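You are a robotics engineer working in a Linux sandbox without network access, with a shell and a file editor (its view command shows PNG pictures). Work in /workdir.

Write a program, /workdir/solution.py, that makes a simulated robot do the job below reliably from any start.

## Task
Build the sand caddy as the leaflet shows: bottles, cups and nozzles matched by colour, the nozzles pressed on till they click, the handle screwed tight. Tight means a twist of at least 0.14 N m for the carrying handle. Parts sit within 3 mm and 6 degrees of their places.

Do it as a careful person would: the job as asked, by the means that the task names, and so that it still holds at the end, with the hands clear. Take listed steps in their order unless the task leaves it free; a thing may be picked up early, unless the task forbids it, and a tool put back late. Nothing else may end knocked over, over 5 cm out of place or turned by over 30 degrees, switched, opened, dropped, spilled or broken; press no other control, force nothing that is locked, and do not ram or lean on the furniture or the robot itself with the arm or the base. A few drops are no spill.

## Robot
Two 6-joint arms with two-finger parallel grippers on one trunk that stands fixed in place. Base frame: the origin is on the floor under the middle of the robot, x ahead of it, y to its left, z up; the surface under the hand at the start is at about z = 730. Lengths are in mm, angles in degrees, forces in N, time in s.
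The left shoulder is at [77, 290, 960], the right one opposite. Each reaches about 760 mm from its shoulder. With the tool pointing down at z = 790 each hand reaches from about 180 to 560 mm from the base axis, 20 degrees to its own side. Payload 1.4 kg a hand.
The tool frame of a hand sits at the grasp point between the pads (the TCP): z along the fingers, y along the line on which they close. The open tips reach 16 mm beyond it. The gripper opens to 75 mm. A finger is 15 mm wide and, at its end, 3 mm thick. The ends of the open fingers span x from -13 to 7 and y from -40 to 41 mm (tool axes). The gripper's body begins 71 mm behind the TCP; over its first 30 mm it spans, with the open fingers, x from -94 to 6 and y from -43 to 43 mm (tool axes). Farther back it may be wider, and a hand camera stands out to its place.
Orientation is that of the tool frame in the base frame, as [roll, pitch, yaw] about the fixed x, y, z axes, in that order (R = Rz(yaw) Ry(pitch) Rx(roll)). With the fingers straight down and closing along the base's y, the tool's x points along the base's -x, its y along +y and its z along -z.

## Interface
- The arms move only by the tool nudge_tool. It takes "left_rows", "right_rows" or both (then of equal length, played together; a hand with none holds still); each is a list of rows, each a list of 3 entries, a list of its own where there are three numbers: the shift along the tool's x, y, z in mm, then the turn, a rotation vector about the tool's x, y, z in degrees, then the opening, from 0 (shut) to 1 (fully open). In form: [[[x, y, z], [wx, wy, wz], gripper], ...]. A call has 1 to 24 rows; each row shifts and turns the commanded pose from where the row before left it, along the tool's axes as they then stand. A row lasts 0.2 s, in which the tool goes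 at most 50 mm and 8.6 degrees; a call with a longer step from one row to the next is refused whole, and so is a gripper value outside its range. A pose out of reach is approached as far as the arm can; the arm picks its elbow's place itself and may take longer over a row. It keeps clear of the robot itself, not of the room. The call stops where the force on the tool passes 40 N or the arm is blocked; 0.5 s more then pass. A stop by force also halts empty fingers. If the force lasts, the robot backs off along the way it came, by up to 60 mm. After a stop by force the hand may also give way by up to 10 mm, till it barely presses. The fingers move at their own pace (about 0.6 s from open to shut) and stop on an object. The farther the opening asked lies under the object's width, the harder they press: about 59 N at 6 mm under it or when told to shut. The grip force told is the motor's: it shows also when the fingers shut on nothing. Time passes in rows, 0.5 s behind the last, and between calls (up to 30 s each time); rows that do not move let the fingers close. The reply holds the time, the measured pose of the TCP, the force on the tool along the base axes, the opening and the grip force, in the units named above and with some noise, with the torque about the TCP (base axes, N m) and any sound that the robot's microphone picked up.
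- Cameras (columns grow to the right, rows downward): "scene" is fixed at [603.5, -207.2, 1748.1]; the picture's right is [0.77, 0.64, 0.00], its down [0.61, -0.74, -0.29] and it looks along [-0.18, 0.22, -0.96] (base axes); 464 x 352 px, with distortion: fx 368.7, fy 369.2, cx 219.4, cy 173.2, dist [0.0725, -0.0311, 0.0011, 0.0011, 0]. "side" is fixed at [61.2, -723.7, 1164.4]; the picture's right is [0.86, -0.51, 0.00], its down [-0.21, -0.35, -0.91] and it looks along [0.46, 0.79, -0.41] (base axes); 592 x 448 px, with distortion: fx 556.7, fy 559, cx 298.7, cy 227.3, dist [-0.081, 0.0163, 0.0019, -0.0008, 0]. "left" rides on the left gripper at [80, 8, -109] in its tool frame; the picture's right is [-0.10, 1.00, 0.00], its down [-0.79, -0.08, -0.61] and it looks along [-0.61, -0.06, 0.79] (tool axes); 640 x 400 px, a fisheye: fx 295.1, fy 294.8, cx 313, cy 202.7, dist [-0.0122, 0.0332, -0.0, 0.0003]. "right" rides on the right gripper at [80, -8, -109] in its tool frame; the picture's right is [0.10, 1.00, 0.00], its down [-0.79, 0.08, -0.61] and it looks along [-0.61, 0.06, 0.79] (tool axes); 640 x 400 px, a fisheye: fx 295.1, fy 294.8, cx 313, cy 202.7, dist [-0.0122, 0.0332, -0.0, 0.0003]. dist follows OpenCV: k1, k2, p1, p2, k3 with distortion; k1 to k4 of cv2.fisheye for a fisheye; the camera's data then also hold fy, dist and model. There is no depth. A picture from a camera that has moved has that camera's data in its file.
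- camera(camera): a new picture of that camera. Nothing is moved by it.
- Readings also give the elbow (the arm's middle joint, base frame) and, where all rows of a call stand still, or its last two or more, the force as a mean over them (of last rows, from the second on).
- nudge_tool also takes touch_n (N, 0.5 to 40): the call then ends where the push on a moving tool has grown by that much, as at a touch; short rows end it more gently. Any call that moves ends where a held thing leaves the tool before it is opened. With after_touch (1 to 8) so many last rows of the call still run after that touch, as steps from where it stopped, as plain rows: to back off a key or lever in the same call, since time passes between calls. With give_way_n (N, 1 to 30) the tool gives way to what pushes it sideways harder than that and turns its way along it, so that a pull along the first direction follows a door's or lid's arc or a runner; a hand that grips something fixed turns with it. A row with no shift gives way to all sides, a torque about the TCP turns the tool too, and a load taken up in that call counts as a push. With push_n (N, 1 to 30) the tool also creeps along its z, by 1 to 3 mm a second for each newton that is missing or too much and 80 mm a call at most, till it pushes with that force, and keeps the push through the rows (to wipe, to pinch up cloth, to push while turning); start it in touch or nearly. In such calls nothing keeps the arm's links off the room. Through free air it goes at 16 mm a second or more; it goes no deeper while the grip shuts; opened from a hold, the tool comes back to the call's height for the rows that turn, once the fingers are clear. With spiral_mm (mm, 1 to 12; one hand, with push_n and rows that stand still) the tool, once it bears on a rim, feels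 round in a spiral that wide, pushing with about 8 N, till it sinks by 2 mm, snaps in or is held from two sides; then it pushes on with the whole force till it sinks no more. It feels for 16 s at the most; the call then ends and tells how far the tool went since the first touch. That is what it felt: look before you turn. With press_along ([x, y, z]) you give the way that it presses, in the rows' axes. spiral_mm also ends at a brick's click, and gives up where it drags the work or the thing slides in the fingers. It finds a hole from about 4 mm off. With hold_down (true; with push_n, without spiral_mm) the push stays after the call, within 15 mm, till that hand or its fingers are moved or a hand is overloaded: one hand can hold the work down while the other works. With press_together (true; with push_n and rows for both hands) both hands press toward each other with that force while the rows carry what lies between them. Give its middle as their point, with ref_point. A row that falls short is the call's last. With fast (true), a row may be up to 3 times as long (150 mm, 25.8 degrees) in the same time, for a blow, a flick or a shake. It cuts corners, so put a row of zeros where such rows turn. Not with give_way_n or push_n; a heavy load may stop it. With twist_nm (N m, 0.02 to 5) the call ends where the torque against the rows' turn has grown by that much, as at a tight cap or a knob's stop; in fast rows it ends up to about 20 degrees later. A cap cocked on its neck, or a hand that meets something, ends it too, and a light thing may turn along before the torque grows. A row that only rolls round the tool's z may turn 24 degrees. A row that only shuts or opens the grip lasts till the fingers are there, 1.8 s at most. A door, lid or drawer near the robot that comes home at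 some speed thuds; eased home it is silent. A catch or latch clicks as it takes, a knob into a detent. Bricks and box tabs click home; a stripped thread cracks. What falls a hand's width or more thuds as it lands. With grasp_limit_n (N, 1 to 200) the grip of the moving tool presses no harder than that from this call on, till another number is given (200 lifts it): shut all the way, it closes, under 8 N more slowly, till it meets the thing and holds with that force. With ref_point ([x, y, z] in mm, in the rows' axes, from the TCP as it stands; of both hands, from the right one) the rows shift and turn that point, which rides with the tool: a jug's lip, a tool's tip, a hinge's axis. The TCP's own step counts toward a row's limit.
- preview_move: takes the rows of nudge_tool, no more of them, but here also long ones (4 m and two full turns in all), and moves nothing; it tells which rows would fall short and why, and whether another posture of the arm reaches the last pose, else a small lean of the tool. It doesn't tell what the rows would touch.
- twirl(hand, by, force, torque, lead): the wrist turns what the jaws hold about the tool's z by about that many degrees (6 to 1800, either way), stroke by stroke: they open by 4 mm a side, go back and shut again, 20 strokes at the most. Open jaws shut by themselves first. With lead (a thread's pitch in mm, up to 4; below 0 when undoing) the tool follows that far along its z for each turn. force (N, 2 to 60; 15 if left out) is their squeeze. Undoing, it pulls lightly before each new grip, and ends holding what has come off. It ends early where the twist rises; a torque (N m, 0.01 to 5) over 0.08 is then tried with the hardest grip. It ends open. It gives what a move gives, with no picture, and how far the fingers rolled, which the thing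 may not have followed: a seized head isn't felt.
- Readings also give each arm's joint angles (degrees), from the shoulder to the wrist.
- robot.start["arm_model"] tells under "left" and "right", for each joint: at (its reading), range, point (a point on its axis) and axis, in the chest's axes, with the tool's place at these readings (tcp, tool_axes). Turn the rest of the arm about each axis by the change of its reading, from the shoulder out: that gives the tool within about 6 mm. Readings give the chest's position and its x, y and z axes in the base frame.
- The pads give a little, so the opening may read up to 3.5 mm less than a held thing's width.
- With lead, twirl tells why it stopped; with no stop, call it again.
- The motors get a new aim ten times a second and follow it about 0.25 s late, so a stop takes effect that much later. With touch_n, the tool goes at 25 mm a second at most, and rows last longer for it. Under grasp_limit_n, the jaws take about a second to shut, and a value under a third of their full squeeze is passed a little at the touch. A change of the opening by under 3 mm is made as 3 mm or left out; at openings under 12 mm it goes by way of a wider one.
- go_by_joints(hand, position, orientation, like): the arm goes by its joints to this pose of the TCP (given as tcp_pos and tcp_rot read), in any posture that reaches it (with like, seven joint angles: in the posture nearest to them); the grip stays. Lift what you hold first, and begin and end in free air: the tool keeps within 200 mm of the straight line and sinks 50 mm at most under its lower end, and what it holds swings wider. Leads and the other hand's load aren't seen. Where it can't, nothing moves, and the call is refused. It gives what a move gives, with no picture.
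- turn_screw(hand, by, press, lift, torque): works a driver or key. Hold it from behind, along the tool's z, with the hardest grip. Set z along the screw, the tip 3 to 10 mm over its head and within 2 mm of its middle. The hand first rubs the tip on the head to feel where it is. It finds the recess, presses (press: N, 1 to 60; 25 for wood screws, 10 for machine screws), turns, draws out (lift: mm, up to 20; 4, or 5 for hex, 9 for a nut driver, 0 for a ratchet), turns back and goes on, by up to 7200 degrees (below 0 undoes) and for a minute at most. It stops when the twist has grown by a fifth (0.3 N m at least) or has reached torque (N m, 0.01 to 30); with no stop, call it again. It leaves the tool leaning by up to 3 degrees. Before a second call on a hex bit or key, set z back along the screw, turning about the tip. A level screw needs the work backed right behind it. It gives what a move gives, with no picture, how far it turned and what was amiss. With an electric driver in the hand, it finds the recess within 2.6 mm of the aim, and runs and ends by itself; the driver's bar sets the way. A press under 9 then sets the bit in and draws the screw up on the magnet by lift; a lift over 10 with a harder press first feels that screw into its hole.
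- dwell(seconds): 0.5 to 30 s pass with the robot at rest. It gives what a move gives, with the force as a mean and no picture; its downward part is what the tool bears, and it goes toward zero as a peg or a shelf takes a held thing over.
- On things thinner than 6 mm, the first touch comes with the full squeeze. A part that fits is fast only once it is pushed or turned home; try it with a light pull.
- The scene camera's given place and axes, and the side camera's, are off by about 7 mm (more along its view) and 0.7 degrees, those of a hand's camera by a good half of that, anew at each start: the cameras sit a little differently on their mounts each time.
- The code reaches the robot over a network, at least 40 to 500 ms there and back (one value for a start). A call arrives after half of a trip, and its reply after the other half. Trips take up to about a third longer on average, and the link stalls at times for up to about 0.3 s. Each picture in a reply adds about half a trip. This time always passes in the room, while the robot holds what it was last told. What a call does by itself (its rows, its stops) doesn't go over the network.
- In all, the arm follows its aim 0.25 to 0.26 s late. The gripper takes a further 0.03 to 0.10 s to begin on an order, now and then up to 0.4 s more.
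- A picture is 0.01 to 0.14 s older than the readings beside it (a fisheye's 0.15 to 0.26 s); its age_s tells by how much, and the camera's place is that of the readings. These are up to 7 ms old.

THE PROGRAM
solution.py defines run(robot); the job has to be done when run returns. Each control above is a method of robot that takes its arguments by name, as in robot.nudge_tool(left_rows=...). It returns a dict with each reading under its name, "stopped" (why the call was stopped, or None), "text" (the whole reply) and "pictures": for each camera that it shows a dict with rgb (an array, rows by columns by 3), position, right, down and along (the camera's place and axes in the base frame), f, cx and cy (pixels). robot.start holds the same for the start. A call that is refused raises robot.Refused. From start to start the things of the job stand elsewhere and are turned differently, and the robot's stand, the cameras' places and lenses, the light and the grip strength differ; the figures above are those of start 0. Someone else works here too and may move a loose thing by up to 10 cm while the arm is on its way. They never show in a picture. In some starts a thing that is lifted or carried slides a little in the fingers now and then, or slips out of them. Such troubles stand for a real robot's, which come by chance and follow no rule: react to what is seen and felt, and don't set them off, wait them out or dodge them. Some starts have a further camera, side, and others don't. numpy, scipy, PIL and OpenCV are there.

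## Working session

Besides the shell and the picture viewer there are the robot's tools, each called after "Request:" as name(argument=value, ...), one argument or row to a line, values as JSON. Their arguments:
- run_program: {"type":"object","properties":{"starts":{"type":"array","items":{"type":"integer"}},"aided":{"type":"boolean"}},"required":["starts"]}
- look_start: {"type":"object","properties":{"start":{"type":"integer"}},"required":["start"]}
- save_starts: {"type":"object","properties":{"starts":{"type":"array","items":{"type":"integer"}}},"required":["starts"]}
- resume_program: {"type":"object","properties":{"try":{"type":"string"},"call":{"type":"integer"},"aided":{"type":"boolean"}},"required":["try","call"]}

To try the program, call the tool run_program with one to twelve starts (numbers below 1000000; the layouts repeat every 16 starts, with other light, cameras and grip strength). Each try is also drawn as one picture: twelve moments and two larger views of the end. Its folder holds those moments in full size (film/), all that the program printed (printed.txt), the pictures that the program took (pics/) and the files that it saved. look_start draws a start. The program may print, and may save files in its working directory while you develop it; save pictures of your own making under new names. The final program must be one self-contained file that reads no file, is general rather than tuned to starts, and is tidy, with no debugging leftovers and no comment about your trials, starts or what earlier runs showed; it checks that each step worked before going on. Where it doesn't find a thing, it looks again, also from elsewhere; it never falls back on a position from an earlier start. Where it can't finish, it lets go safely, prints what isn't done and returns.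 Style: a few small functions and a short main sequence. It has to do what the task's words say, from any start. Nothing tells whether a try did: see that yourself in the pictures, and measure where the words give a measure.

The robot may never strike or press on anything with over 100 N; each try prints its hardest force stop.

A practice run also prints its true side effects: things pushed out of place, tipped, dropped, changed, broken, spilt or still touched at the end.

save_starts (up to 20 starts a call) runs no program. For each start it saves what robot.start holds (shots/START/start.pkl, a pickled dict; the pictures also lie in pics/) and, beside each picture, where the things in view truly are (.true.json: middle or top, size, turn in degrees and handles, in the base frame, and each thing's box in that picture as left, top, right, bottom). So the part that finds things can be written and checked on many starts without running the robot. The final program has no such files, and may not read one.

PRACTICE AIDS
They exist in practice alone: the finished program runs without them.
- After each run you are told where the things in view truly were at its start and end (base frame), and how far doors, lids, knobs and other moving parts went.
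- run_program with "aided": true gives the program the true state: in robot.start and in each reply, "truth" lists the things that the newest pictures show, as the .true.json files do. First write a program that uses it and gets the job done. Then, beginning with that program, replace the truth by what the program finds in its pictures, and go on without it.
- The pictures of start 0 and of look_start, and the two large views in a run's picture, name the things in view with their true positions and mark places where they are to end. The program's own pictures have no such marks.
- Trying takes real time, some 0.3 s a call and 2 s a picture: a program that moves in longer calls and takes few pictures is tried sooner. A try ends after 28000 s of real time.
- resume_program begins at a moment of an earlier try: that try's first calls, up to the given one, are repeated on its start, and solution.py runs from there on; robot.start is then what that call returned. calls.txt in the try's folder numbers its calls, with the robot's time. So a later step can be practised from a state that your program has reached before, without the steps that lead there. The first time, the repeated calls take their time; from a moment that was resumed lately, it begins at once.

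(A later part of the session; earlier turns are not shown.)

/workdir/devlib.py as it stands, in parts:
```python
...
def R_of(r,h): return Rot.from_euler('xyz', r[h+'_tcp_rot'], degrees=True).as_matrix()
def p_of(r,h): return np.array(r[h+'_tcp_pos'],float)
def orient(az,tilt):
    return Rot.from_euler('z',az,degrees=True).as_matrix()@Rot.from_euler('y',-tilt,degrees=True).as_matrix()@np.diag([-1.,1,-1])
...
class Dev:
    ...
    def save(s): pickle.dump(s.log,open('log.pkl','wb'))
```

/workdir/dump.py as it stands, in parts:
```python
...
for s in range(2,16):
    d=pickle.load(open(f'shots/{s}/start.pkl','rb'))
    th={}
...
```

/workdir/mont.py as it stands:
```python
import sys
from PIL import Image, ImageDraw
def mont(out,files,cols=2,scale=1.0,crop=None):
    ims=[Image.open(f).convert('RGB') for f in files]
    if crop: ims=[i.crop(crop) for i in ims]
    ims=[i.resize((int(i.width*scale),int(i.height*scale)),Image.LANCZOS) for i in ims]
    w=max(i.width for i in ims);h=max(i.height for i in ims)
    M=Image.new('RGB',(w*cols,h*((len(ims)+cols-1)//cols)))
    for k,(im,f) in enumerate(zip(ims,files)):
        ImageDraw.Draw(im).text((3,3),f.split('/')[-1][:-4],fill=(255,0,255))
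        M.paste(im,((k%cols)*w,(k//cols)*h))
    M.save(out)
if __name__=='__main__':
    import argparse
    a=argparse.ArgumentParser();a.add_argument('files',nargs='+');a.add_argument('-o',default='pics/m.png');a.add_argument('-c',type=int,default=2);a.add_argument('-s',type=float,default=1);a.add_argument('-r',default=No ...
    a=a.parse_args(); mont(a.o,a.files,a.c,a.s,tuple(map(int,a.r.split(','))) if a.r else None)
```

Request:
run_program(
  starts=[0],
  aided=true,
)

```text
start 0: the program ran to its end; ended at 62 s after 62 calls; force stops 0; side effects: none; picture: runs/003_start0/film.png
truly, at the start (base frame, mm): caddy foot middle [512.0, 38.0, 747.0], turned 28.0 degrees; red sand bottle middle [553.0, 227.0, 772.0], turned -140.0 degrees; yellow sand bottle middle [553.0, 415.0, 772.0], turned -65.0 degrees; green sand bottle middle [555.0, 321.0, 772.0], turned -90.0 degrees; blue sand bottle middle [295.0, 350.0, 768.0], turned 129.0 degrees; purple sand bottle middle [469.0, 275.0, 772.0], turned -65.0 degrees; red nozzle middle [532.0, -252.0, 749.0], turned -94.0 degrees; yellow nozzle middle [440.0, -332.0, 749.0], turned -94.0 degrees; green nozzle middle [454.0, -163.0, 749.0], turned -94.0 degrees; blue nozzle middle [448.0, -247.0, 749.0], turned -94.0 degrees; purple nozzle middle [536.0, -167.0, 749.0], turned -94.0 degrees; carrying handle middle [525.0, -347.0, 812.0], turned -94.0 degrees; nozzle tray middle [492.0, -254.0, 738.0], turned -94.0 degrees; bottle tray middle [513.0, 321.0, 737.0], turned -90.0 degrees
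truly, at the end (base frame, mm): caddy foot middle [512.0, 38.0, 747.0], turned 28.0 degrees; red sand bottle middle [553.0, 227.0, 772.0], turned -140.0 degrees; yellow sand bottle middle [553.0, 415.0, 772.0], turned -65.0 degrees; green sand bottle middle [555.0, 321.0, 772.0], turned -90.0 degrees; blue sand bottle middle [295.0, 350.0, 768.0], turned 129.0 degrees; purple sand bottle middle [469.0, 275.0, 772.0], turned -65.0 degrees; red nozzle middle [533.0, -255.0, 749.0], turned -95.0 degrees; yellow nozzle middle [440.0, -334.0, 749.0], turned -95.0 degrees; green nozzle middle [455.0, -165.0, 749.0], turned -95.0 degrees; blue nozzle middle [449.0, -248.0, 749.0], turned -95.0 degrees; purple nozzle middle [538.0, -170.0, 749.0], turned -95.0 degrees; carrying handle middle [525.0, -349.0, 812.0], turned -92.0 degrees; nozzle tray middle [493.0, -256.0, 738.0], turned -95.0 degrees; caddy leaflet middle [756.0, 52.0, 863.0], turned -86.0 degrees; bottle tray middle [513.0, 321.0, 737.0], turned -90.0 degrees; batik mat middle [731.0, -292.0, 754.0], its own corners [[811.0, -251.0, 731.0], [729.0, -390.0, 733.0], [788.0, -340.0, 754.0], [672.0, -224.0, 731.0]], 22% lying open
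.7, 19.3, 0.0, 111.0, 29.3, 92.6, 8.2] None cmd [ 430. -247.  850.]
r 35.8 [440.2, -246.3, 791.4] [-179.9, 10.9, 179.8] F [-2.2, 0.4, -0.6] [-0.03, -0.01, -0.01] open 74.9 0.2 [7.8, 35.2, 0.0, 102.3, 31.7, 91.6, 7.9] None cmd [ 440. -247.  790.]
r 37.7 [429.8, -246.9, 786.4] [179.6, 39.1, 179.8] F [2.3, 0.5, -0.7] [0.02, 0.04, 0.04] open 74.9 0.0 [9.9, 20.5, 0.0, 138.2, -17.4, 95.9, 7.9] None cmd [ 430. -247.  790.]
r 39.7 [446.9, -246.4, 783.2] [-179.7, 0.8, 179.8] F [-2.0, -0.2, 0.5] [-0.01, -0.02, -0.05] open 74.9 0.0 [7.2, 45.8, 0.0, 86.4, 47.0, 90.4, 7.4] None cmd [ 448. -247.  780.]
r 41.8 [467.3, -347.5, 847.2] [-179.9, 38.9, 179.9] F [1.2, -0.5, 0.0] [0.01, 0.0, 0.02] open 74.9 0.0 [-8.0, 16.0, 0.0, 124.7, 0.6, 85.2, -6.2] None cmd [ 470. -347.  850.]
r 43.3 [470.0, -347.6, 877.4] [-179.2, 59.2, -179.2] F [1.0, -0.8, -0.3] [-0.03, 0.02, 0.01] open 74.9 0.2 [-9.2, 7.9, 0.0, 142.3, -29.0, 82.1, -5.2] None cmd [ 470. -347.  880.]
r 45.8 [469.9, -347.0, 931.4] [179.5, 10.5, 179.6] F [-4.5, 0.2, -1.0] [0.04, 0.0, -0.04] open 74.9 0.1 [-6.5, 32.0, 0.0, 73.6, 64.0, 88.4, -6.0] None cmd [ 470. -347.  930.]
r 47.8 [450.1, -202.0, 897.2] [-180.0, 19.4, -160.2] F [1.7, 0.6, -0.6] [0.01, 0.01, 0.0] open 74.9 0.1 [13.9, 22.4, 0.0, 96.4, 41.9, 88.0, -5.6] None cmd [ 450. -200.  900.]
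r 50.3 [490.2, 20.5, 856.1] [179.8, 20.9, -144.7] F [-3.1, -2.4, -0.7] [-0.01, -0.01, 0.04] open 74.9 0.0 [36.7, 56.5, 0.0, 49.4, 53.2, 90.3, 1.3] None cmd [490.  20. 850.]
r 51.5 [487.8, 18.4, 791.3] [179.9, 29.1, -144.9] F [3.7, 2.6, -1.0] [0.01, 0.02, 0.03] open 74.9 0.0 [36.7, 50.9, 0.0, 77.2, 22.8, 90.7, 1.4] None cmd [490.  20. 800.]
r 53.6 [490.8, 21.4, 835.8] [-179.1, 20.4, -105.0] F [-0.7, -0.1, 0.6] [-0.01, 0.03, -0.02] open 74.9 0.1 [35.8, 60.3, 0.0, 46.4, 56.5, 78.0, -37.2] None cmd [490.  20. 830.]
r 56.7 [492.8, 20.6, 838.2] [178.8, 20.7, 179.8] F [-2.0, -2.5, -0.2] [0.0, 0.0, 0.02] open 74.9 0.0 [37.4, 59.8, 0.0, 46.9, 55.9, 101.5, 35.6] None cmd [490.  20. 830.]
r 58.1 [484.4, 19.4, 832.2] [-178.6, 13.1, -167.2] F [-1.8, -2.1, 0.2] [-0.01, -0.05, -0.01] open 74.9 0.0 [37.1, 74.9, 0.0, 17.9, 75.7, 96.7, 23.8] None cmd [470.  20. 830.]
    >> ["right hand out of reach, approached as far as the arm can: row 3 (row 3: the arm can't take that pose from this posture; short by 2.0 mm and 5.0 degrees)"]
r 61.6 [495.8, -74.1, 950.2] [148.3, 79.2, 127.5] F [1.0, 0.5, -0.6] [-0.02, 0.04, 0.05] open 74.9 0.1 [43.9, 24.5, 0.0, 117.1, -31.4, 152.7, 23.9] None cmd [540. -50. 950.]
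```

```bash
cd /workdir; ls runs/003_start0/pics/*.png | tr '\n' ' '; head -22 runs/003_start0/printed.txt | cut -c1-260; python3 mont.py $(ls runs/003_start0/pics/*_left.png | sed -n 2,17p) -c 4 -s 0.75 -o pics/m.png;  python3 mont.py $(ls runs/003_start0/pics/*_right.png | sed -n 2,17p) -c 4 -s 0.75 -o pics/m2.png
```

```text
runs/003_start0/pics/000_left.png runs/003_start0/pics/000_right.png runs/003_start0/pics/000_scene.png runs/003_start0/pics/000_side.png runs/003_start0/pics/002_left.png runs/003_start0/pics/004_left.png runs/003_start0/pics/007_left.png runs/003_start0/pics/009_left.png runs/003_start0/pics/011_left.png runs/003_start0/pics/013_left.png runs/003_start0/pics/016_left.png runs/003_start0/pics/019_left.png runs/003_start0/pics/021_left.png runs/003_start0/pics/023_left.png runs/003_start0/pics/026_left.png runs/003_start0/pics/028_left.png runs/003_start0/pics/030_left.png runs/003_start0/pics/033_left.png runs/003_start0/pics/035_left.png runs/003_start0/pics/037_left.png runs/003_start0/pics/038_scene.png runs/003_start0/pics/039_side.png runs/003_start0/pics/041_right.png runs/003_start0/pics/043_right.png runs/003_start0/pics/046_right.png runs/003_start0/pics/048_right.png runs/003_start0/pics/050_right.png runs/003_start0/pics/053_right.png runs/003_start0/pics/055_right.png runs/003_start0/pics/057_right.png runs/003_start0/pics/060_right.png runs/003_start0/pics/062_right.png runs/003_start0/pics/064_right.png runs/003_start0/pics/067_right.png runs/003_start0/pics/069_right.png runs/003_start0/pics/071_right.png [{'name': 'caddy foot', 'centre': [512.0, 38.0, 747.0], 'size': [170.0, 170.0, 34.0], 'yaw': 28.0, 'tilt': 0, 'foot_top_z': [730.0, 764.0]}, {'name': 'red sand bottle', 'centre': [553.0, 227.0, 772.0], 'size': [34.0, 34.0, 77.0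], 'yaw': -140.0, 'tilt': 0, 'foo
l 2.4 [478.7, 49.6, 864.4] [-179.3, 4.6, 153.9] F [-5.3, 3.2, -1.0] [-0.07, -0.1, 0.01] open 74.9 0.0 [30.4, 67.4, 0.0, 25.8, 82.1, 89.6, 4.3] None cmd [490.  50. 850.]
    >> ['left hand out of reach, approached as far as the arm can: row 8 (row 8: joint 4 at its end (1 is at the shoulder); short by 27.0 mm and 4.0 degrees)']
l 3.8 [465.5, 60.1, 855.0] [-179.6, 19.1, 154.1] F [4.5, -1.6, 0.2] [0.0, -0.01, 0.05] open 74.9 0.0 [30.6, 40.2, 0.0, 78.5, 42.2, 91.2, 4.5] None cmd [490.  50. 850.]
l 5.1 [466.0, 60.4, 813.7] [179.9, 10.7, 154.0] F [-3.0, 2.3, 0.0] [-0.01, -0.02, 0.0] open 74.9 0.0 [30.5, 51.5, 0.0, 67.5, 50.4, 91.0, 4.4] None cmd [490.  50. 800.]
l 6.6 [466.1, 60.1, 806.5] [-179.7, 29.3, 154.1] F [0.8, -1.1, 0.2] [-0.01, 0.03, 0.01] open 74.9 0.1 [30.9, 36.9, 0.0, 98.9, 15.0, 92.2, 4.4] None cmd [490.  50. 800.]
l 7.8 [496.9, 31.7, 824.5] [-179.9, 40.1, 153.7] F [-1.3, -0.8, 0.1] [-0.01, 0.03, -0.02] open 74.9 0.1 [32.4, 36.9, 0.0, 99.0, 4.2, 93.7, 4.6] None cmd [520.  20. 810.]
l 10.1 [466.4, 58.3, 844.2] [179.3, 20.9, 113.8] F [-2.0, 0.3, -0.4] [0.01, -0.01, -0.01] open 74.9 0.0 [29.6, 41.0, 0.0, 79.7, 41.9, 78.3, -34.7] None cmd [490.  50. 830.]
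l 13.4 [468.0, 59.7, 844.3] [-179.1, 20.3, -166.1] F [-1.4, 0.3, 1.4] [0.02, 0.01, -0.04] open 74.9 0.1 [31.7, 42.3, 0.0, 77.1, 45.5, 103.6, 43.6] None cmd [490.  50. 830.]
l 15.4 [466.7, 60.2, 915.6] [179.7, 11.2, 154.1] F [-3.0, 1.5, -0.6] [-0.04, -0.03, 0.01] open 74.9 0.1 [30.5, 48.4, 0.0, 49.7, 70.7, 91.1, 4.5] None cmd [490.  50. 900.]
l 17.5 [427.4, 58.4, 799.3] [-179.9, 44.8, 153.5] F [2.1, -1.2, -1.3] [0.01, 0.03, -0.03] open 74.9 0.1 [34.9, 27.3, 0.0, 126.6, -18.3, 95.8, 6.0] None cmd [450.  50. 790.]
l 19.9 [399.6, 281.4, 866.6] [179.9, 19.7, -176.1] F [0.6, 0.4, -1.4] [-0.02, -0.03, 0.03] open 74.9 0.0 [3.5, 11.8, 0.0, 118.0, 30.7, 92.6, 6.9] None cmd [440. 275. 860.]
l 21.4 [411.8, 281.2, 832.9] [-179.1, 39.4, -175.5] F [2.6, -0.2, -1.6] [0.01, -0.01, -0.01] open 74.9 0.0 [4.5, 7.2, 0.0, 140.7, -7.0, 94.8, 6.9] None cmd [450. 275. 825.]
l 22.7 [383.5, 279.8, 809.6] [-179.8, 45.0, -176.2] F [0.8, 0.2, -0.2] [-0.02, 0.01, 0.02] open 74.9 0.0 [6.1, 6.3, 0.0, 154.4, -25.3, 96.7, 7.0] None cmd [420. 275. 800.]
l 24.9 [432.6, 282.8, 862.5] [179.9, 0.9, -176.3] F [-2.5, -0.4, 0.2] [-0.04, -0.02, -0.02] open 74.9 0.2 [2.1, 35.0, 0.0, 85.5, 58.6, 90.2, 5.8] None cmd [470. 275. 850.]
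l 27.2 [437.4, 209.4, 958.6] [179.9, 44.4, -176.5] F [2.1, 0.6, 0.0] [-0.03, 0.03, -0.02] open 74.9 0.0 [18.2, -1.4, 0.0, 119.1, 20.0, 105.1, 15.9] None cmd [470. 200. 950.]
l 28.9 [521.2, 164.1, 966.8] [-176.8, 70.4, -173.3] F [-0.1, -0.3, 0.6] [-0.06, 0.01, -0.02] open 74.9 0.1 [24.2, 9.7, 0.0, 124.7, -22.6, 115.8, 11.0] None cmd [550. 150. 950.]
l 32.1 [285.1, 397.6, 937.4] [-179.6, 0.8, -176.0] F [-0.2, -0.5, -0.4] [-0.02, -0.02, 0.03] open 74.9 0.1 [-20.9, 3.5, 0.0, 110.5, 65.3, 89.4, -16.9] None cmd [330. 400. 930.]
[{'name': 'caddy foot', 'centre': [512.0, 38.0, 747.0], 'size': [170.0, 170.0, 34.0], 'yaw': 28.0, 'tilt': 0, 'foot_top_z': [730.0, 764.0]}, {'name': 'red sand bottle', 'centre': [553.0, 227.0, 772.0], 'size': [34.0, 34.0, 77.0], 'yaw': -140.0, 'tilt': 0, 'foo
r 34.4 [431.6, -244.5, 855.9] [179.6, 20.5, 180.0] F [0.2, 0.0, 0.1] [0.04, 0.01, 0.0] open 74.9 0.0 [8.7, 19.3, 0.0, 111.0, 29.3, 92.6, 8.2] None cmd [ 430. -247.  850.]
r 35.8 [440.2, -246.3, 791.4] [-179.9, 10.9, 179.8] F [-2.2, 0.4, -0.6] [-0.03, -0.01, -0.01] open 74.9 0.2 [7.8, 35.2, 0.0, 102.3, 31.7, 91.6, 7.9] None cmd [ 440. -247.  790.]
r 37.7 [429.8, -246.9, 786.4] [179.6, 39.1, 179.8] F [2.3, 0.5, -0.7] [0.02, 0.04, 0.04] open 74.9 0.0 [9.9, 20.5, 0.0, 138.2, -17.4, 95.9, 7.9] None cmd [ 430. -247.  790.]
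```

View /workdir/pics/m.png

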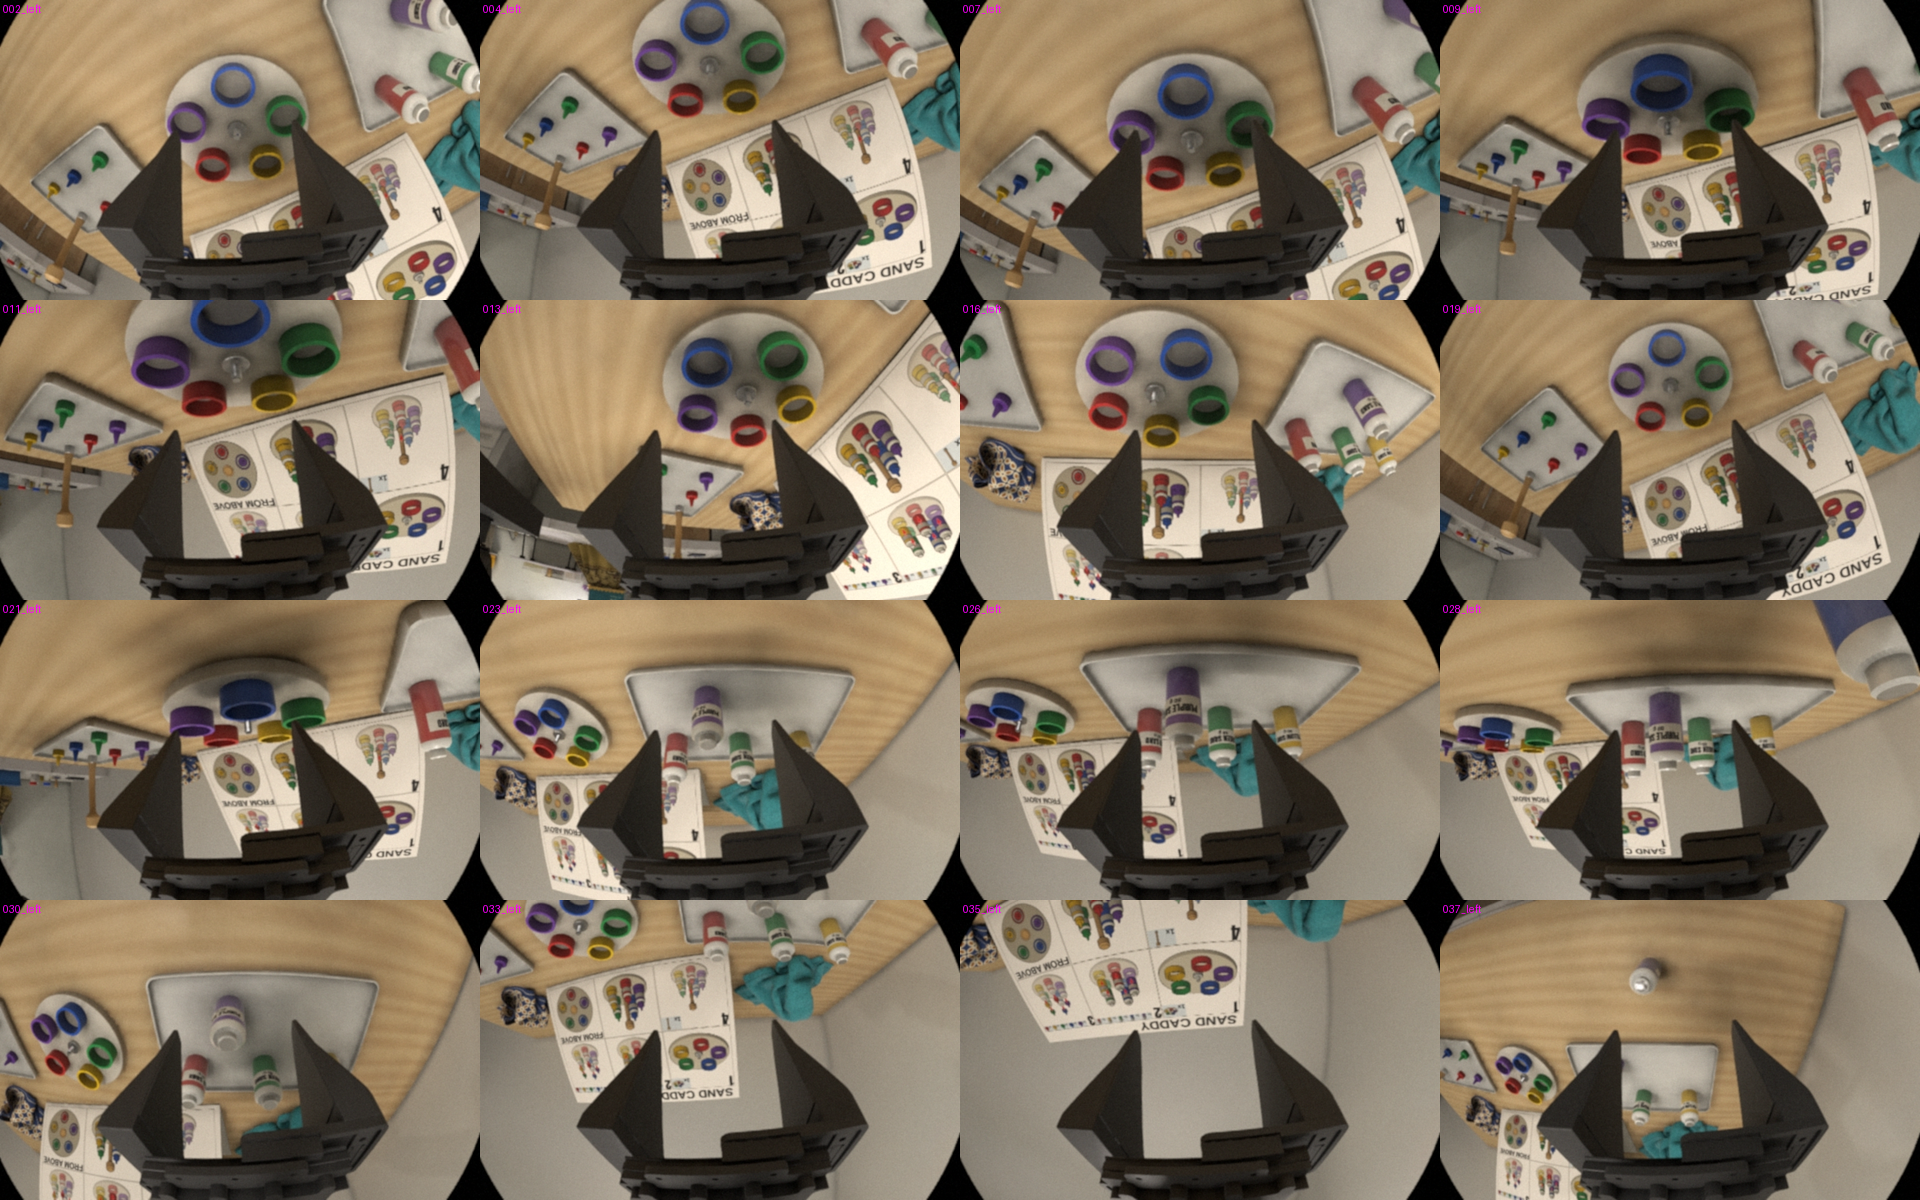

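View /workdir/pics/m2.png

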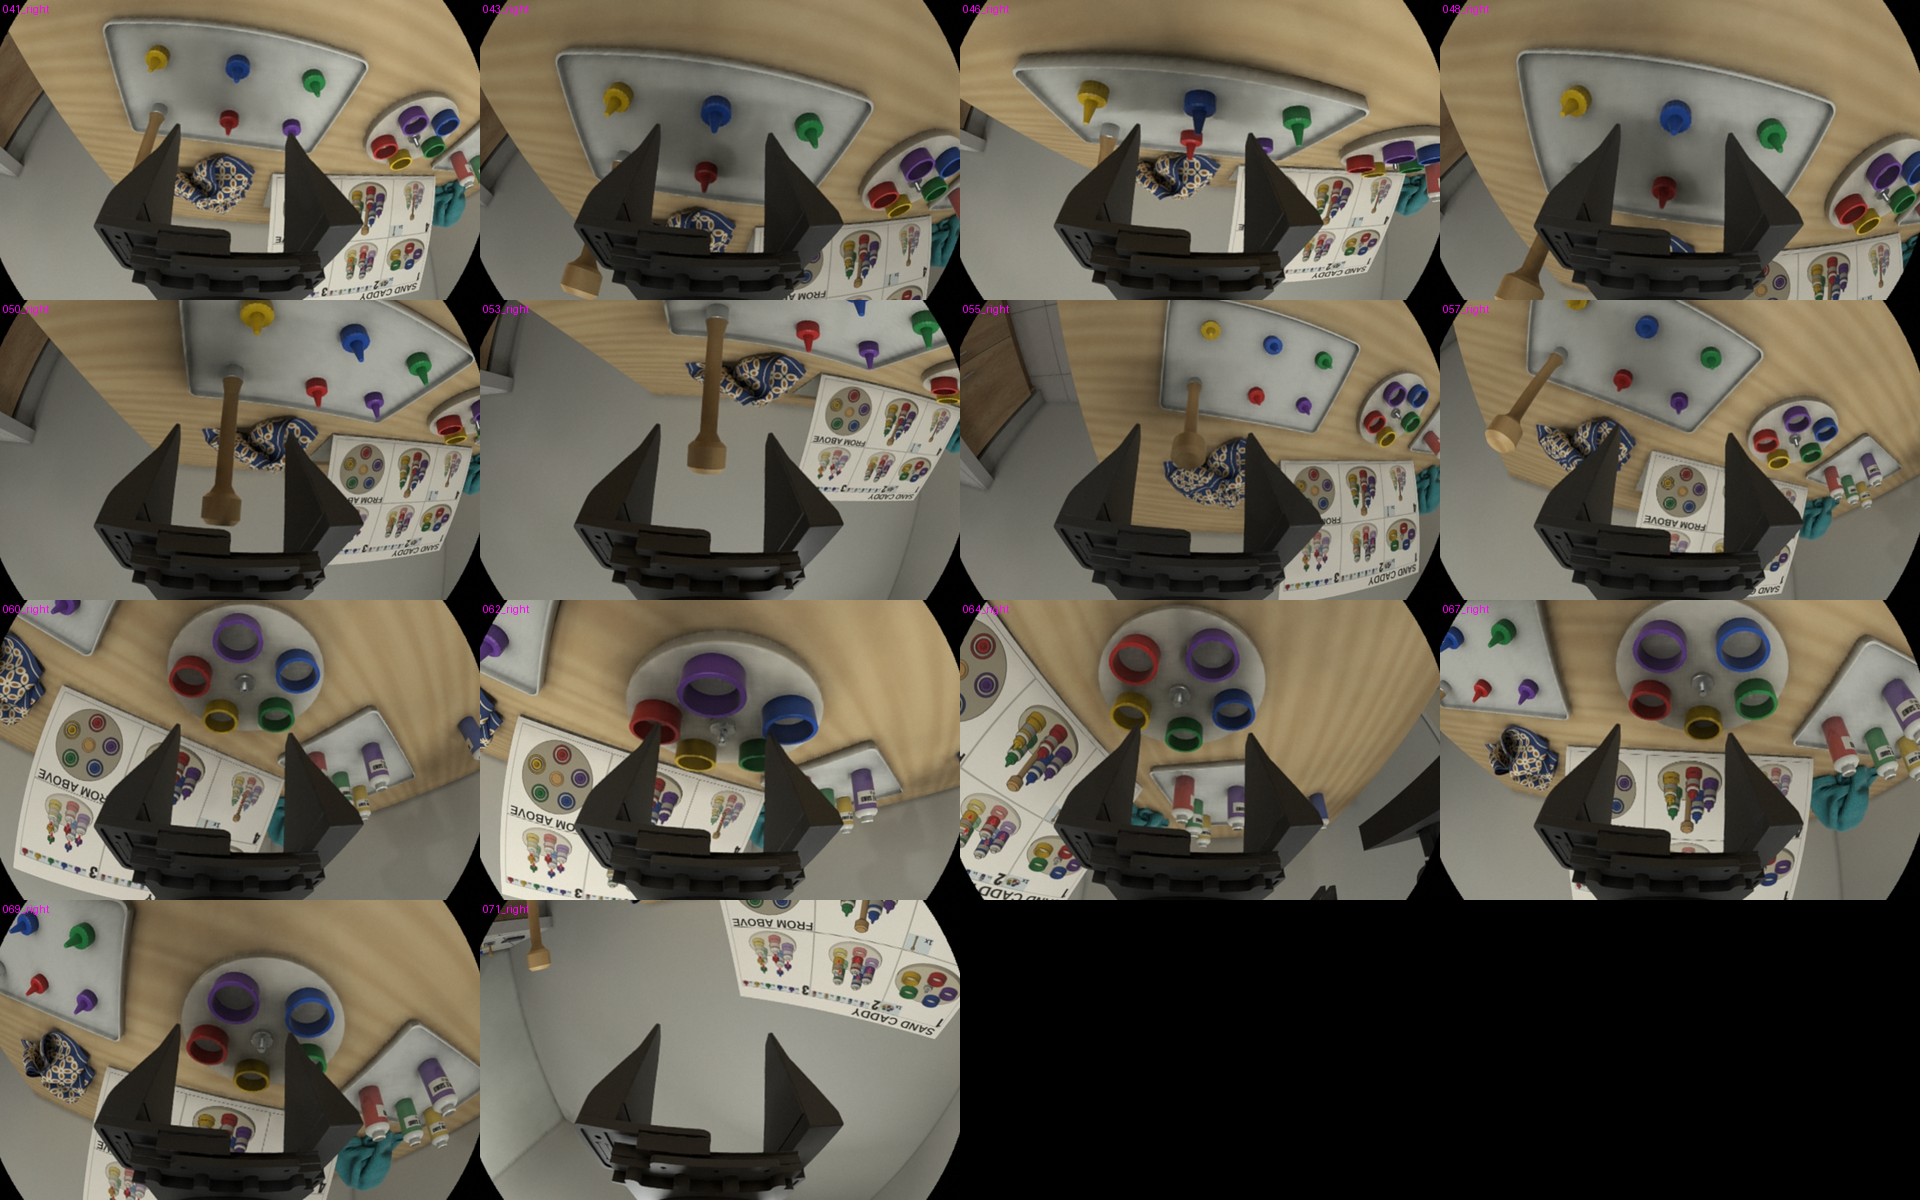

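```bash
cd /workdir; python3 -c "
from PIL import Image
P='runs/003_start0/pics/'
M=Image.new('RGB',(1800,1100))
def put(f,box,s,at): 
    im=Image.open(P+f).crop(box); M.paste(im.resize((im.width*s,im.height*s),Image.BICUBIC).rotate(180),at)
put('021_left.png',(210,60,450,210),4,(0,0))
put('046_right.png',(270,100,370,220),5,(960,0))
put('053_right.png',(265,0,350,250),4,(1460,0))
put('026_left.png',(220,80,420,230),3,(0,620))
put('028_left.png',(490,0,640,150),3,(600,620))
put('011_left.png',(280,60,350,125),6,(1050,620))
M.save('pics/m.png')"
```

```text
(no output)
```

View /workdir/pics/m.png

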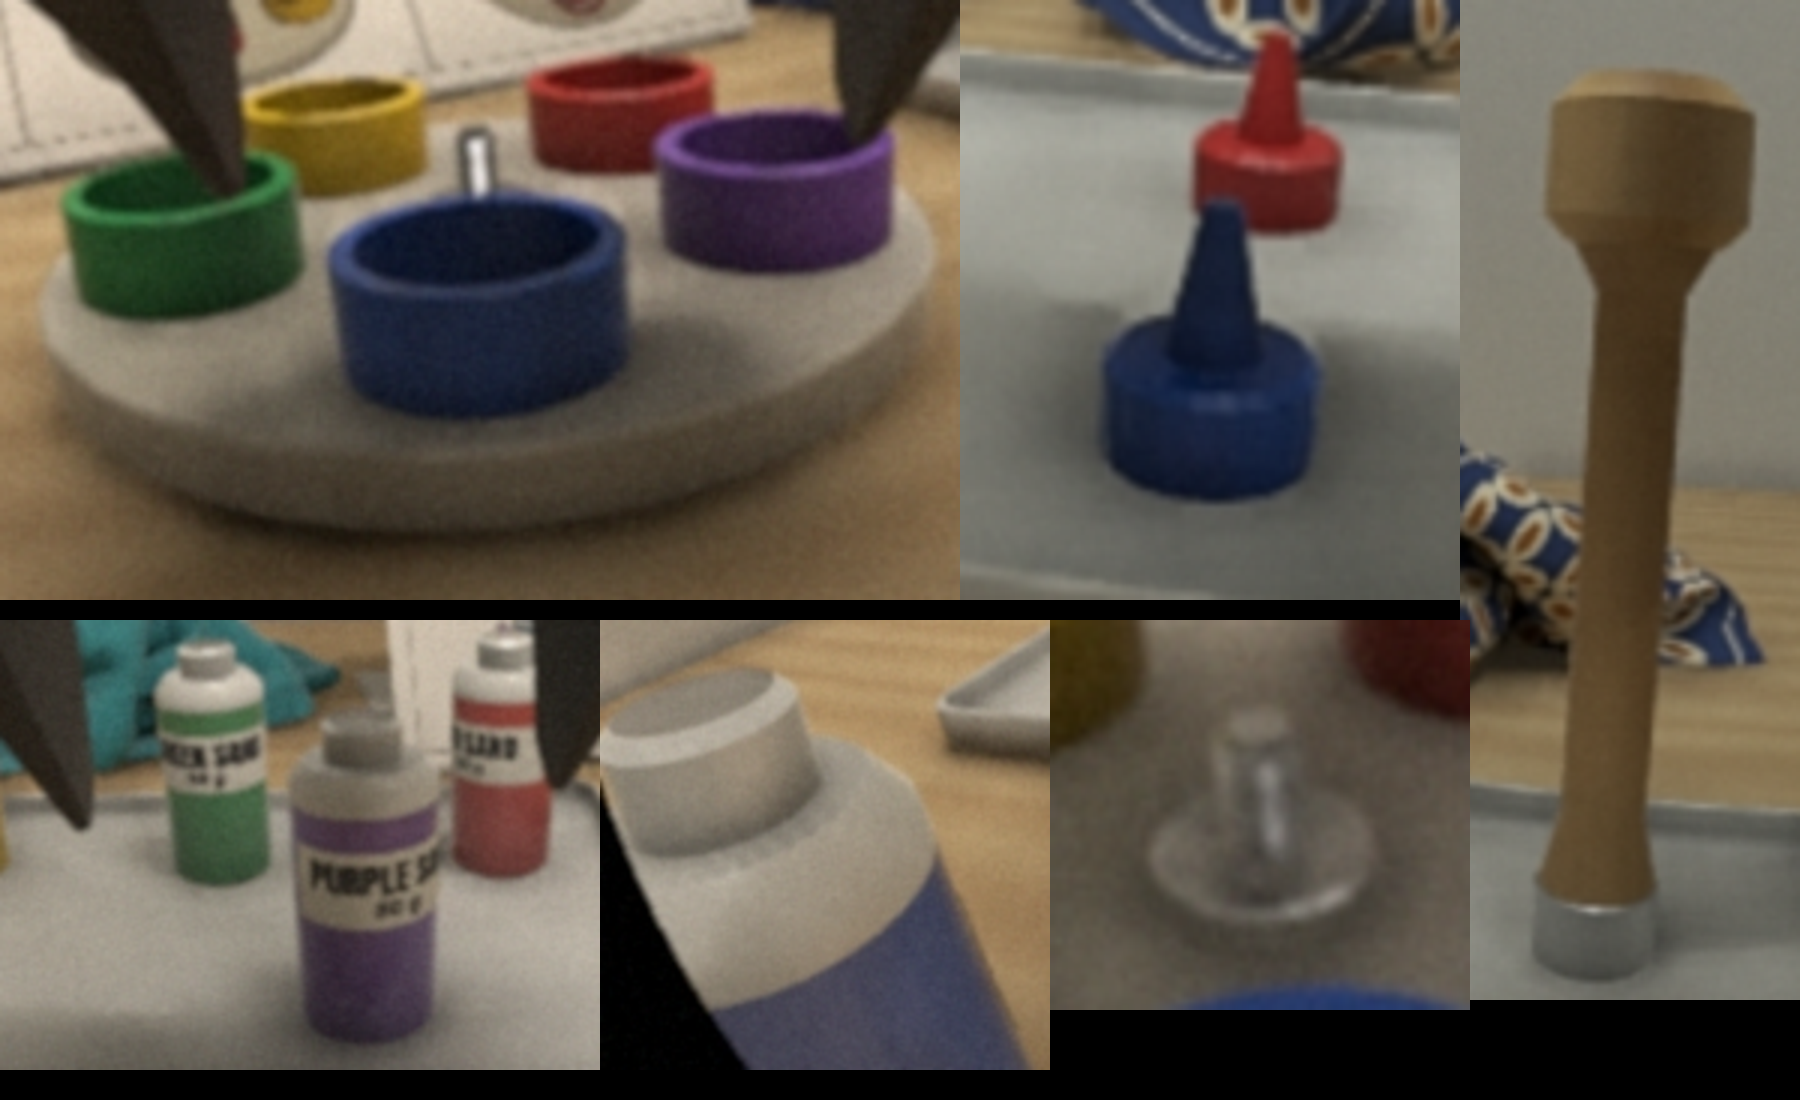

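```bash
cd /workdir; cat > kin.py <<'E'
import numpy as np
from scipy.spatial.transform import Rotation as Rot
J=[0,1,3,4,5,6]
def rot(v):
    return Rot.from_rotvec(v,degrees=True).as_matrix()
def T(R,p):
    M=np.eye(4);M[:3,:3]=R;M[:3,3]=p;return M
class Kin:
    def __init__(s,start,h):
        m=start['arm_model'][h]
        s.q0=np.array(m['at'])[J]; s.ax=np.array(m['axis'])[J]; s.ax/=np.linalg.norm(s.ax,axis=1)[:,None]
        s.pt=np.array(m['point'])[J]+[0,0,960.]; s.lim=np.array(m['range'])[J]
        s.home=T(Rot.from_matrix(np.array(m['tool_axes']).T).as_matrix(),np.array(m['tcp'])+[0,0,960.])
    def fk(s,q,full=False):
        M=np.eye(4);ax=[];pt=[];Ms=[]
        for a,p,d in zip(s.ax,s.pt,q-s.q0):
            ax.append(M[:3,:3]@a);pt.append(M[:3,:3]@p+M[:3,3])
            R=rot(a*d);M=M@T(R,p-R@p);Ms.append(M)
        M=M@s.home
        return (M,np.array(ax),np.array(pt),Ms) if full else M
    def ik(s,G,q):
        q=np.array(q,float)
        for i in range(40):
            M,ax,pt,_=s.fk(q,True)
            e=np.r_[G[:3,3]-M[:3,3],200*Rot.from_matrix(G[:3,:3]@M[:3,:3].T).as_rotvec()]
            if np.abs(e).max()<.01: return q
            Jm=np.vstack([np.cross(ax,M[:3,3]-pt).T,200*ax.T])
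            dq=np.degrees(np.linalg.solve(Jm.T@Jm+25*np.eye(6),Jm.T@e))
            q=np.clip(q+dq*min(1,20/np.abs(dq).max()),s.lim[:,0],s.lim[:,1])
        return None
E
cat > t1.py <<'E'
import pickle,numpy as np
from kin import *; from devlib import *
np.set_printoptions(precision=2,suppress=True,linewidth=200)
log=pickle.load(open('runs/003_start0/log.pkl','rb'))
K={h:Kin(log[0],h) for h in('left','right')}
for r in log[1::3]:
    h=list(r['pictures'])[0]
    if h not in K: continue
    M=K[h].fk(np.array(r[h+'_joint angles'])[J])
    q=K[h].ik(T(R_of(r,h),p_of(r,h)),np.array(r[h+'_joint angles'])[J])
    print(h,M[:3,3]-p_of(r,h),Rot.from_matrix(M[:3,:3].T@R_of(r,h)).as_rotvec(degrees=True),q-np.array(r[h+'_joint angles'])[J])
k=K['right']
for z in (800,830,890):
  for tilt in (0,10,20,30,40,50):
    out=[]
    for az in (0,30,60,90,110):
        q=np.array([0,30,90,40,90,0.]);best=0
        for D in range(350,720,5):
            q2=k.ik(T(orient(az,tilt),[60+D,-300,z]),q)
            if q2 is None or q2[2]<35: break
            q=q2;best=D
        out.append(best)
    print(z,tilt,out)
E
python3 t1.py
```

```text
left [-0.34 -0.25  0.26] [-0.05  0.06  0.01] [-0.03  0.38 -0.69  0.37  0.04 -0.04]
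left [-0.16  0.43 -0.29] [ 0.06 -0.03  0.03] [ 0.02  0.01 -0.09  0.05 -0.05 -0.02]
left [-0.46 -0.12  0.31] [-0.04 -0.1  -0.02] [-0.01  0.05 -0.   -0.1   0.1   0.  ]
left [-0.36  0.1  -0.02] [ 0.02 -0.04 -0.08] [-0.    0.04 -0.05 -0.03 -0.02  0.07]
left [ 0.04 -0.35  0.16] [ 0.01  0.01 -0.  ] [-0.05  0.01  0.02 -0.02 -0.01 -0.05]
left [0.09 0.19 0.36] [ 0.03  0.04 -0.  ] [ 0.02  0.03  0.06 -0.04 -0.02  0.02]
right [0.2  0.16 0.11] [ 0.05  0.06 -0.05] [ 0.01  0.02 -0.01  0.06  0.04 -0.04]
right [ 0.27 -0.1  -0.17] [ 0.01  0.05 -0.  ] [ 0.02 -0.02  0.01  0.07  0.    0.02]
right [-0.18  0.41  0.09] [-0.01  0.02 -0.  ] [-0.05  0.07 -0.1   0.04 -0.02 -0.05]
right [ 0.21 -0.51 -0.08] [-0.02  0.01 -0.  ] [ 0.06  0.03 -0.09  0.07  0.01  0.05]Traceback (most recent call last):
  File "/workdir/t1.py", line 11, in <module>
    print(h,M[:3,3]-p_of(r,h),Rot.from_matrix(M[:3,:3].T@R_of(r,h)).as_rotvec(degrees=True),q-np.array(r[h+'_joint angles'])[J])
                                                                                            ~^~~~~~~~~~~~~~~~~~~~~~~~~~~~~~~~~~
TypeError: unsupported operand type(s) for -: 'NoneType' and 'float'
```

```bash
cd /workdir; sed -i 's/for r in log\[1::3\]:/for r in []:/' t1.py; python3 t1.py
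```

```text
800 0 [475, 480, 495, 515, 530]
800 10 [515, 515, 515, 520, 520]
800 20 [560, 555, 540, 515, 500]
800 30 [600, 590, 560, 515, 0]
800 40 [645, 625, 575, 505, 0]
800 50 [680, 660, 595, 495, 0]
830 0 [470, 475, 490, 510, 525]
830 10 [510, 510, 510, 510, 510]
830 20 [555, 550, 530, 510, 495]
830 30 [595, 585, 550, 505, 0]
830 40 [640, 620, 570, 500, 0]
830 50 [675, 655, 590, 490, 0]
890 0 [450, 455, 470, 495, 510]
890 10 [490, 495, 495, 495, 495]
890 20 [535, 530, 515, 490, 465]
890 30 [580, 570, 535, 490, 0]
890 40 [625, 610, 555, 480, 0]
890 50 [665, 645, 575, 455, 0]
```

```bash
cd /workdir; cat > t2.py <<'E'
import pickle,numpy as np
log=pickle.load(open('runs/003_start0/log.pkl','rb'))
for r in log[19:26]:
    print(r['t'],r['right_tcp_pos'],[(t['name'],t['centre'],t['yaw']) for t in r['truth'] if t['name'] in('nozzle tray','carrying handle')])
E
python3 t2.py; cat > vis0.py <<'E'
import numpy as np, cv2
from scipy.spatial.transform import Rotation as Rot
from kin import T, rot
inv=np.linalg.inv
def apply(M,p): return np.asarray(p,float)@M[:3,:3].T+M[:3,3]
class View:
    def __init__(s,pic):
        s.rgb=pic['rgb']; s.pic=pic
        s.pose=T(Rot.from_matrix(np.array([pic['right'],pic['down'],pic['along']]).T).as_matrix(),pic['position'])
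        s.f=np.array([pic['f'],pic.get('fy',pic['f'])]); s.c=np.array([pic['cx'],pic['cy']]); s.k=np.array(pic.get('dist',np.zeros(5)),float)
        s.fish=pic.get('model')=='fisheye'
        s.K=np.array([[s.f[0],0,s.c[0]],[0,s.f[1],s.c[1]],[0,0,1]])
    def px(s,p):
        p=np.asarray(p,float)
        if s.fish:
            r=np.maximum(np.hypot(p[...,0],p[...,1]),1e-9); t=np.arctan2(r,p[...,2]); t2=t*t; k=s.k
            return p[...,:2]*(t*(1+t2*(k[0]+t2*(k[1]+t2*(k[2]+t2*k[3]))))/r)[...,None]*s.f+s.c
        x,y=p[...,0]/p[...,2],p[...,1]/p[...,2]; r2=x*x+y*y; k1,k2,p1,p2,k3=s.k
        g=1+r2*(k1+r2*(k2+r2*k3))
        return np.stack([x*g+2*p1*x*y+p2*(r2+2*x*x),y*g+p1*(r2+2*y*y)+2*p2*x*y],-1)*s.f+s.c
    def ray(s,uv):
        uv=np.asarray(uv,float).reshape(-1,1,2)
        xy=(cv2.fisheye.undistortPoints(uv,s.K,s.k[:4]) if s.fish else cv2.undistortPoints(uv,s.K,s.k)).reshape(-1,2)
        d=np.c_[xy,np.ones(len(xy))]; return d/np.linalg.norm(d,axis=1)[:,None]
E
cat > t3.py <<'E'
# log-chroma plots of hand pictures over the starts
import pickle,numpy as np,cv2,json
from vis0 import *
out=[]
for s in range(16):
    d=pickle.load(open(f'shots/{s}/start.pkl','rb'))
    H=np.zeros((240,240),np.float32)
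    for cam in('left','right'):
      im=cv2.GaussianBlur(d['pictures'][cam]['rgb'].astype(np.float32),(0,0),1)
      L=np.log(im+4); u=L[...,0]-L[...,1]; v=L[...,2]-L[...,1]; m=im.max(2)>50
      h,_,_=np.histogram2d(v[m],u[m],240,[[-2,2],[-2,2]])
      img=np.clip(np.log1p(h)*50,0,255).astype(np.uint8); img=cv2.cvtColor(img,cv2.COLOR_GRAY2BGR); img[120,:,2]=150; img[:,120,2]=150
      cv2.putText(img,f'{s}{cam}',(2,12),0,.4,(0,255,0)); out.append(img)
cv2.imwrite('pics/m.png',np.vstack([np.hstack(out[i*8:i*8+8]) for i in range(4)]))
E
python3 t3.py; python3 mont.py $(for s in 1 2 4 5 7 8 9 10 12 13 14 15; do echo shots/$s/pics/000_left.png; done) -c 4 -s 0.7 -o pics/m2.png
```

```text
34.4 [431.6, -244.5, 855.9] [('carrying handle', [525.0, -347.0, 812.0], -94.0), ('nozzle tray', [492.0, -254.0, 738.0], -94.0)]
35.8 [440.2, -246.3, 791.4] [('carrying handle', [525.0, -347.0, 812.0], -94.0), ('nozzle tray', [492.0, -254.0, 738.0], -94.0)]
37.7 [429.8, -246.9, 786.4] [('carrying handle', [525.0, -347.0, 812.0], -94.0), ('nozzle tray', [492.0, -254.0, 738.0], -94.0)]
39.7 [446.9, -246.4, 783.2] [('carrying handle', [525.0, -347.0, 812.0], -94.0), ('nozzle tray', [492.0, -254.0, 738.0], -94.0)]
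41.8 [467.3, -347.5, 847.2] [('carrying handle', [524.0, -348.0, 813.0], -92.0), ('nozzle tray', [493.0, -256.0, 738.0], -95.0)]
43.3 [470.0, -347.6, 877.4] [('carrying handle', [525.0, -349.0, 812.0], -92.0), ('nozzle tray', [493.0, -256.0, 738.0], -95.0)]
45.8 [469.9, -347.0, 931.4] [('carrying handle', [525.0, -349.0, 812.0], -92.0), ('nozzle tray', [493.0, -256.0, 738.0], -95.0)]
```

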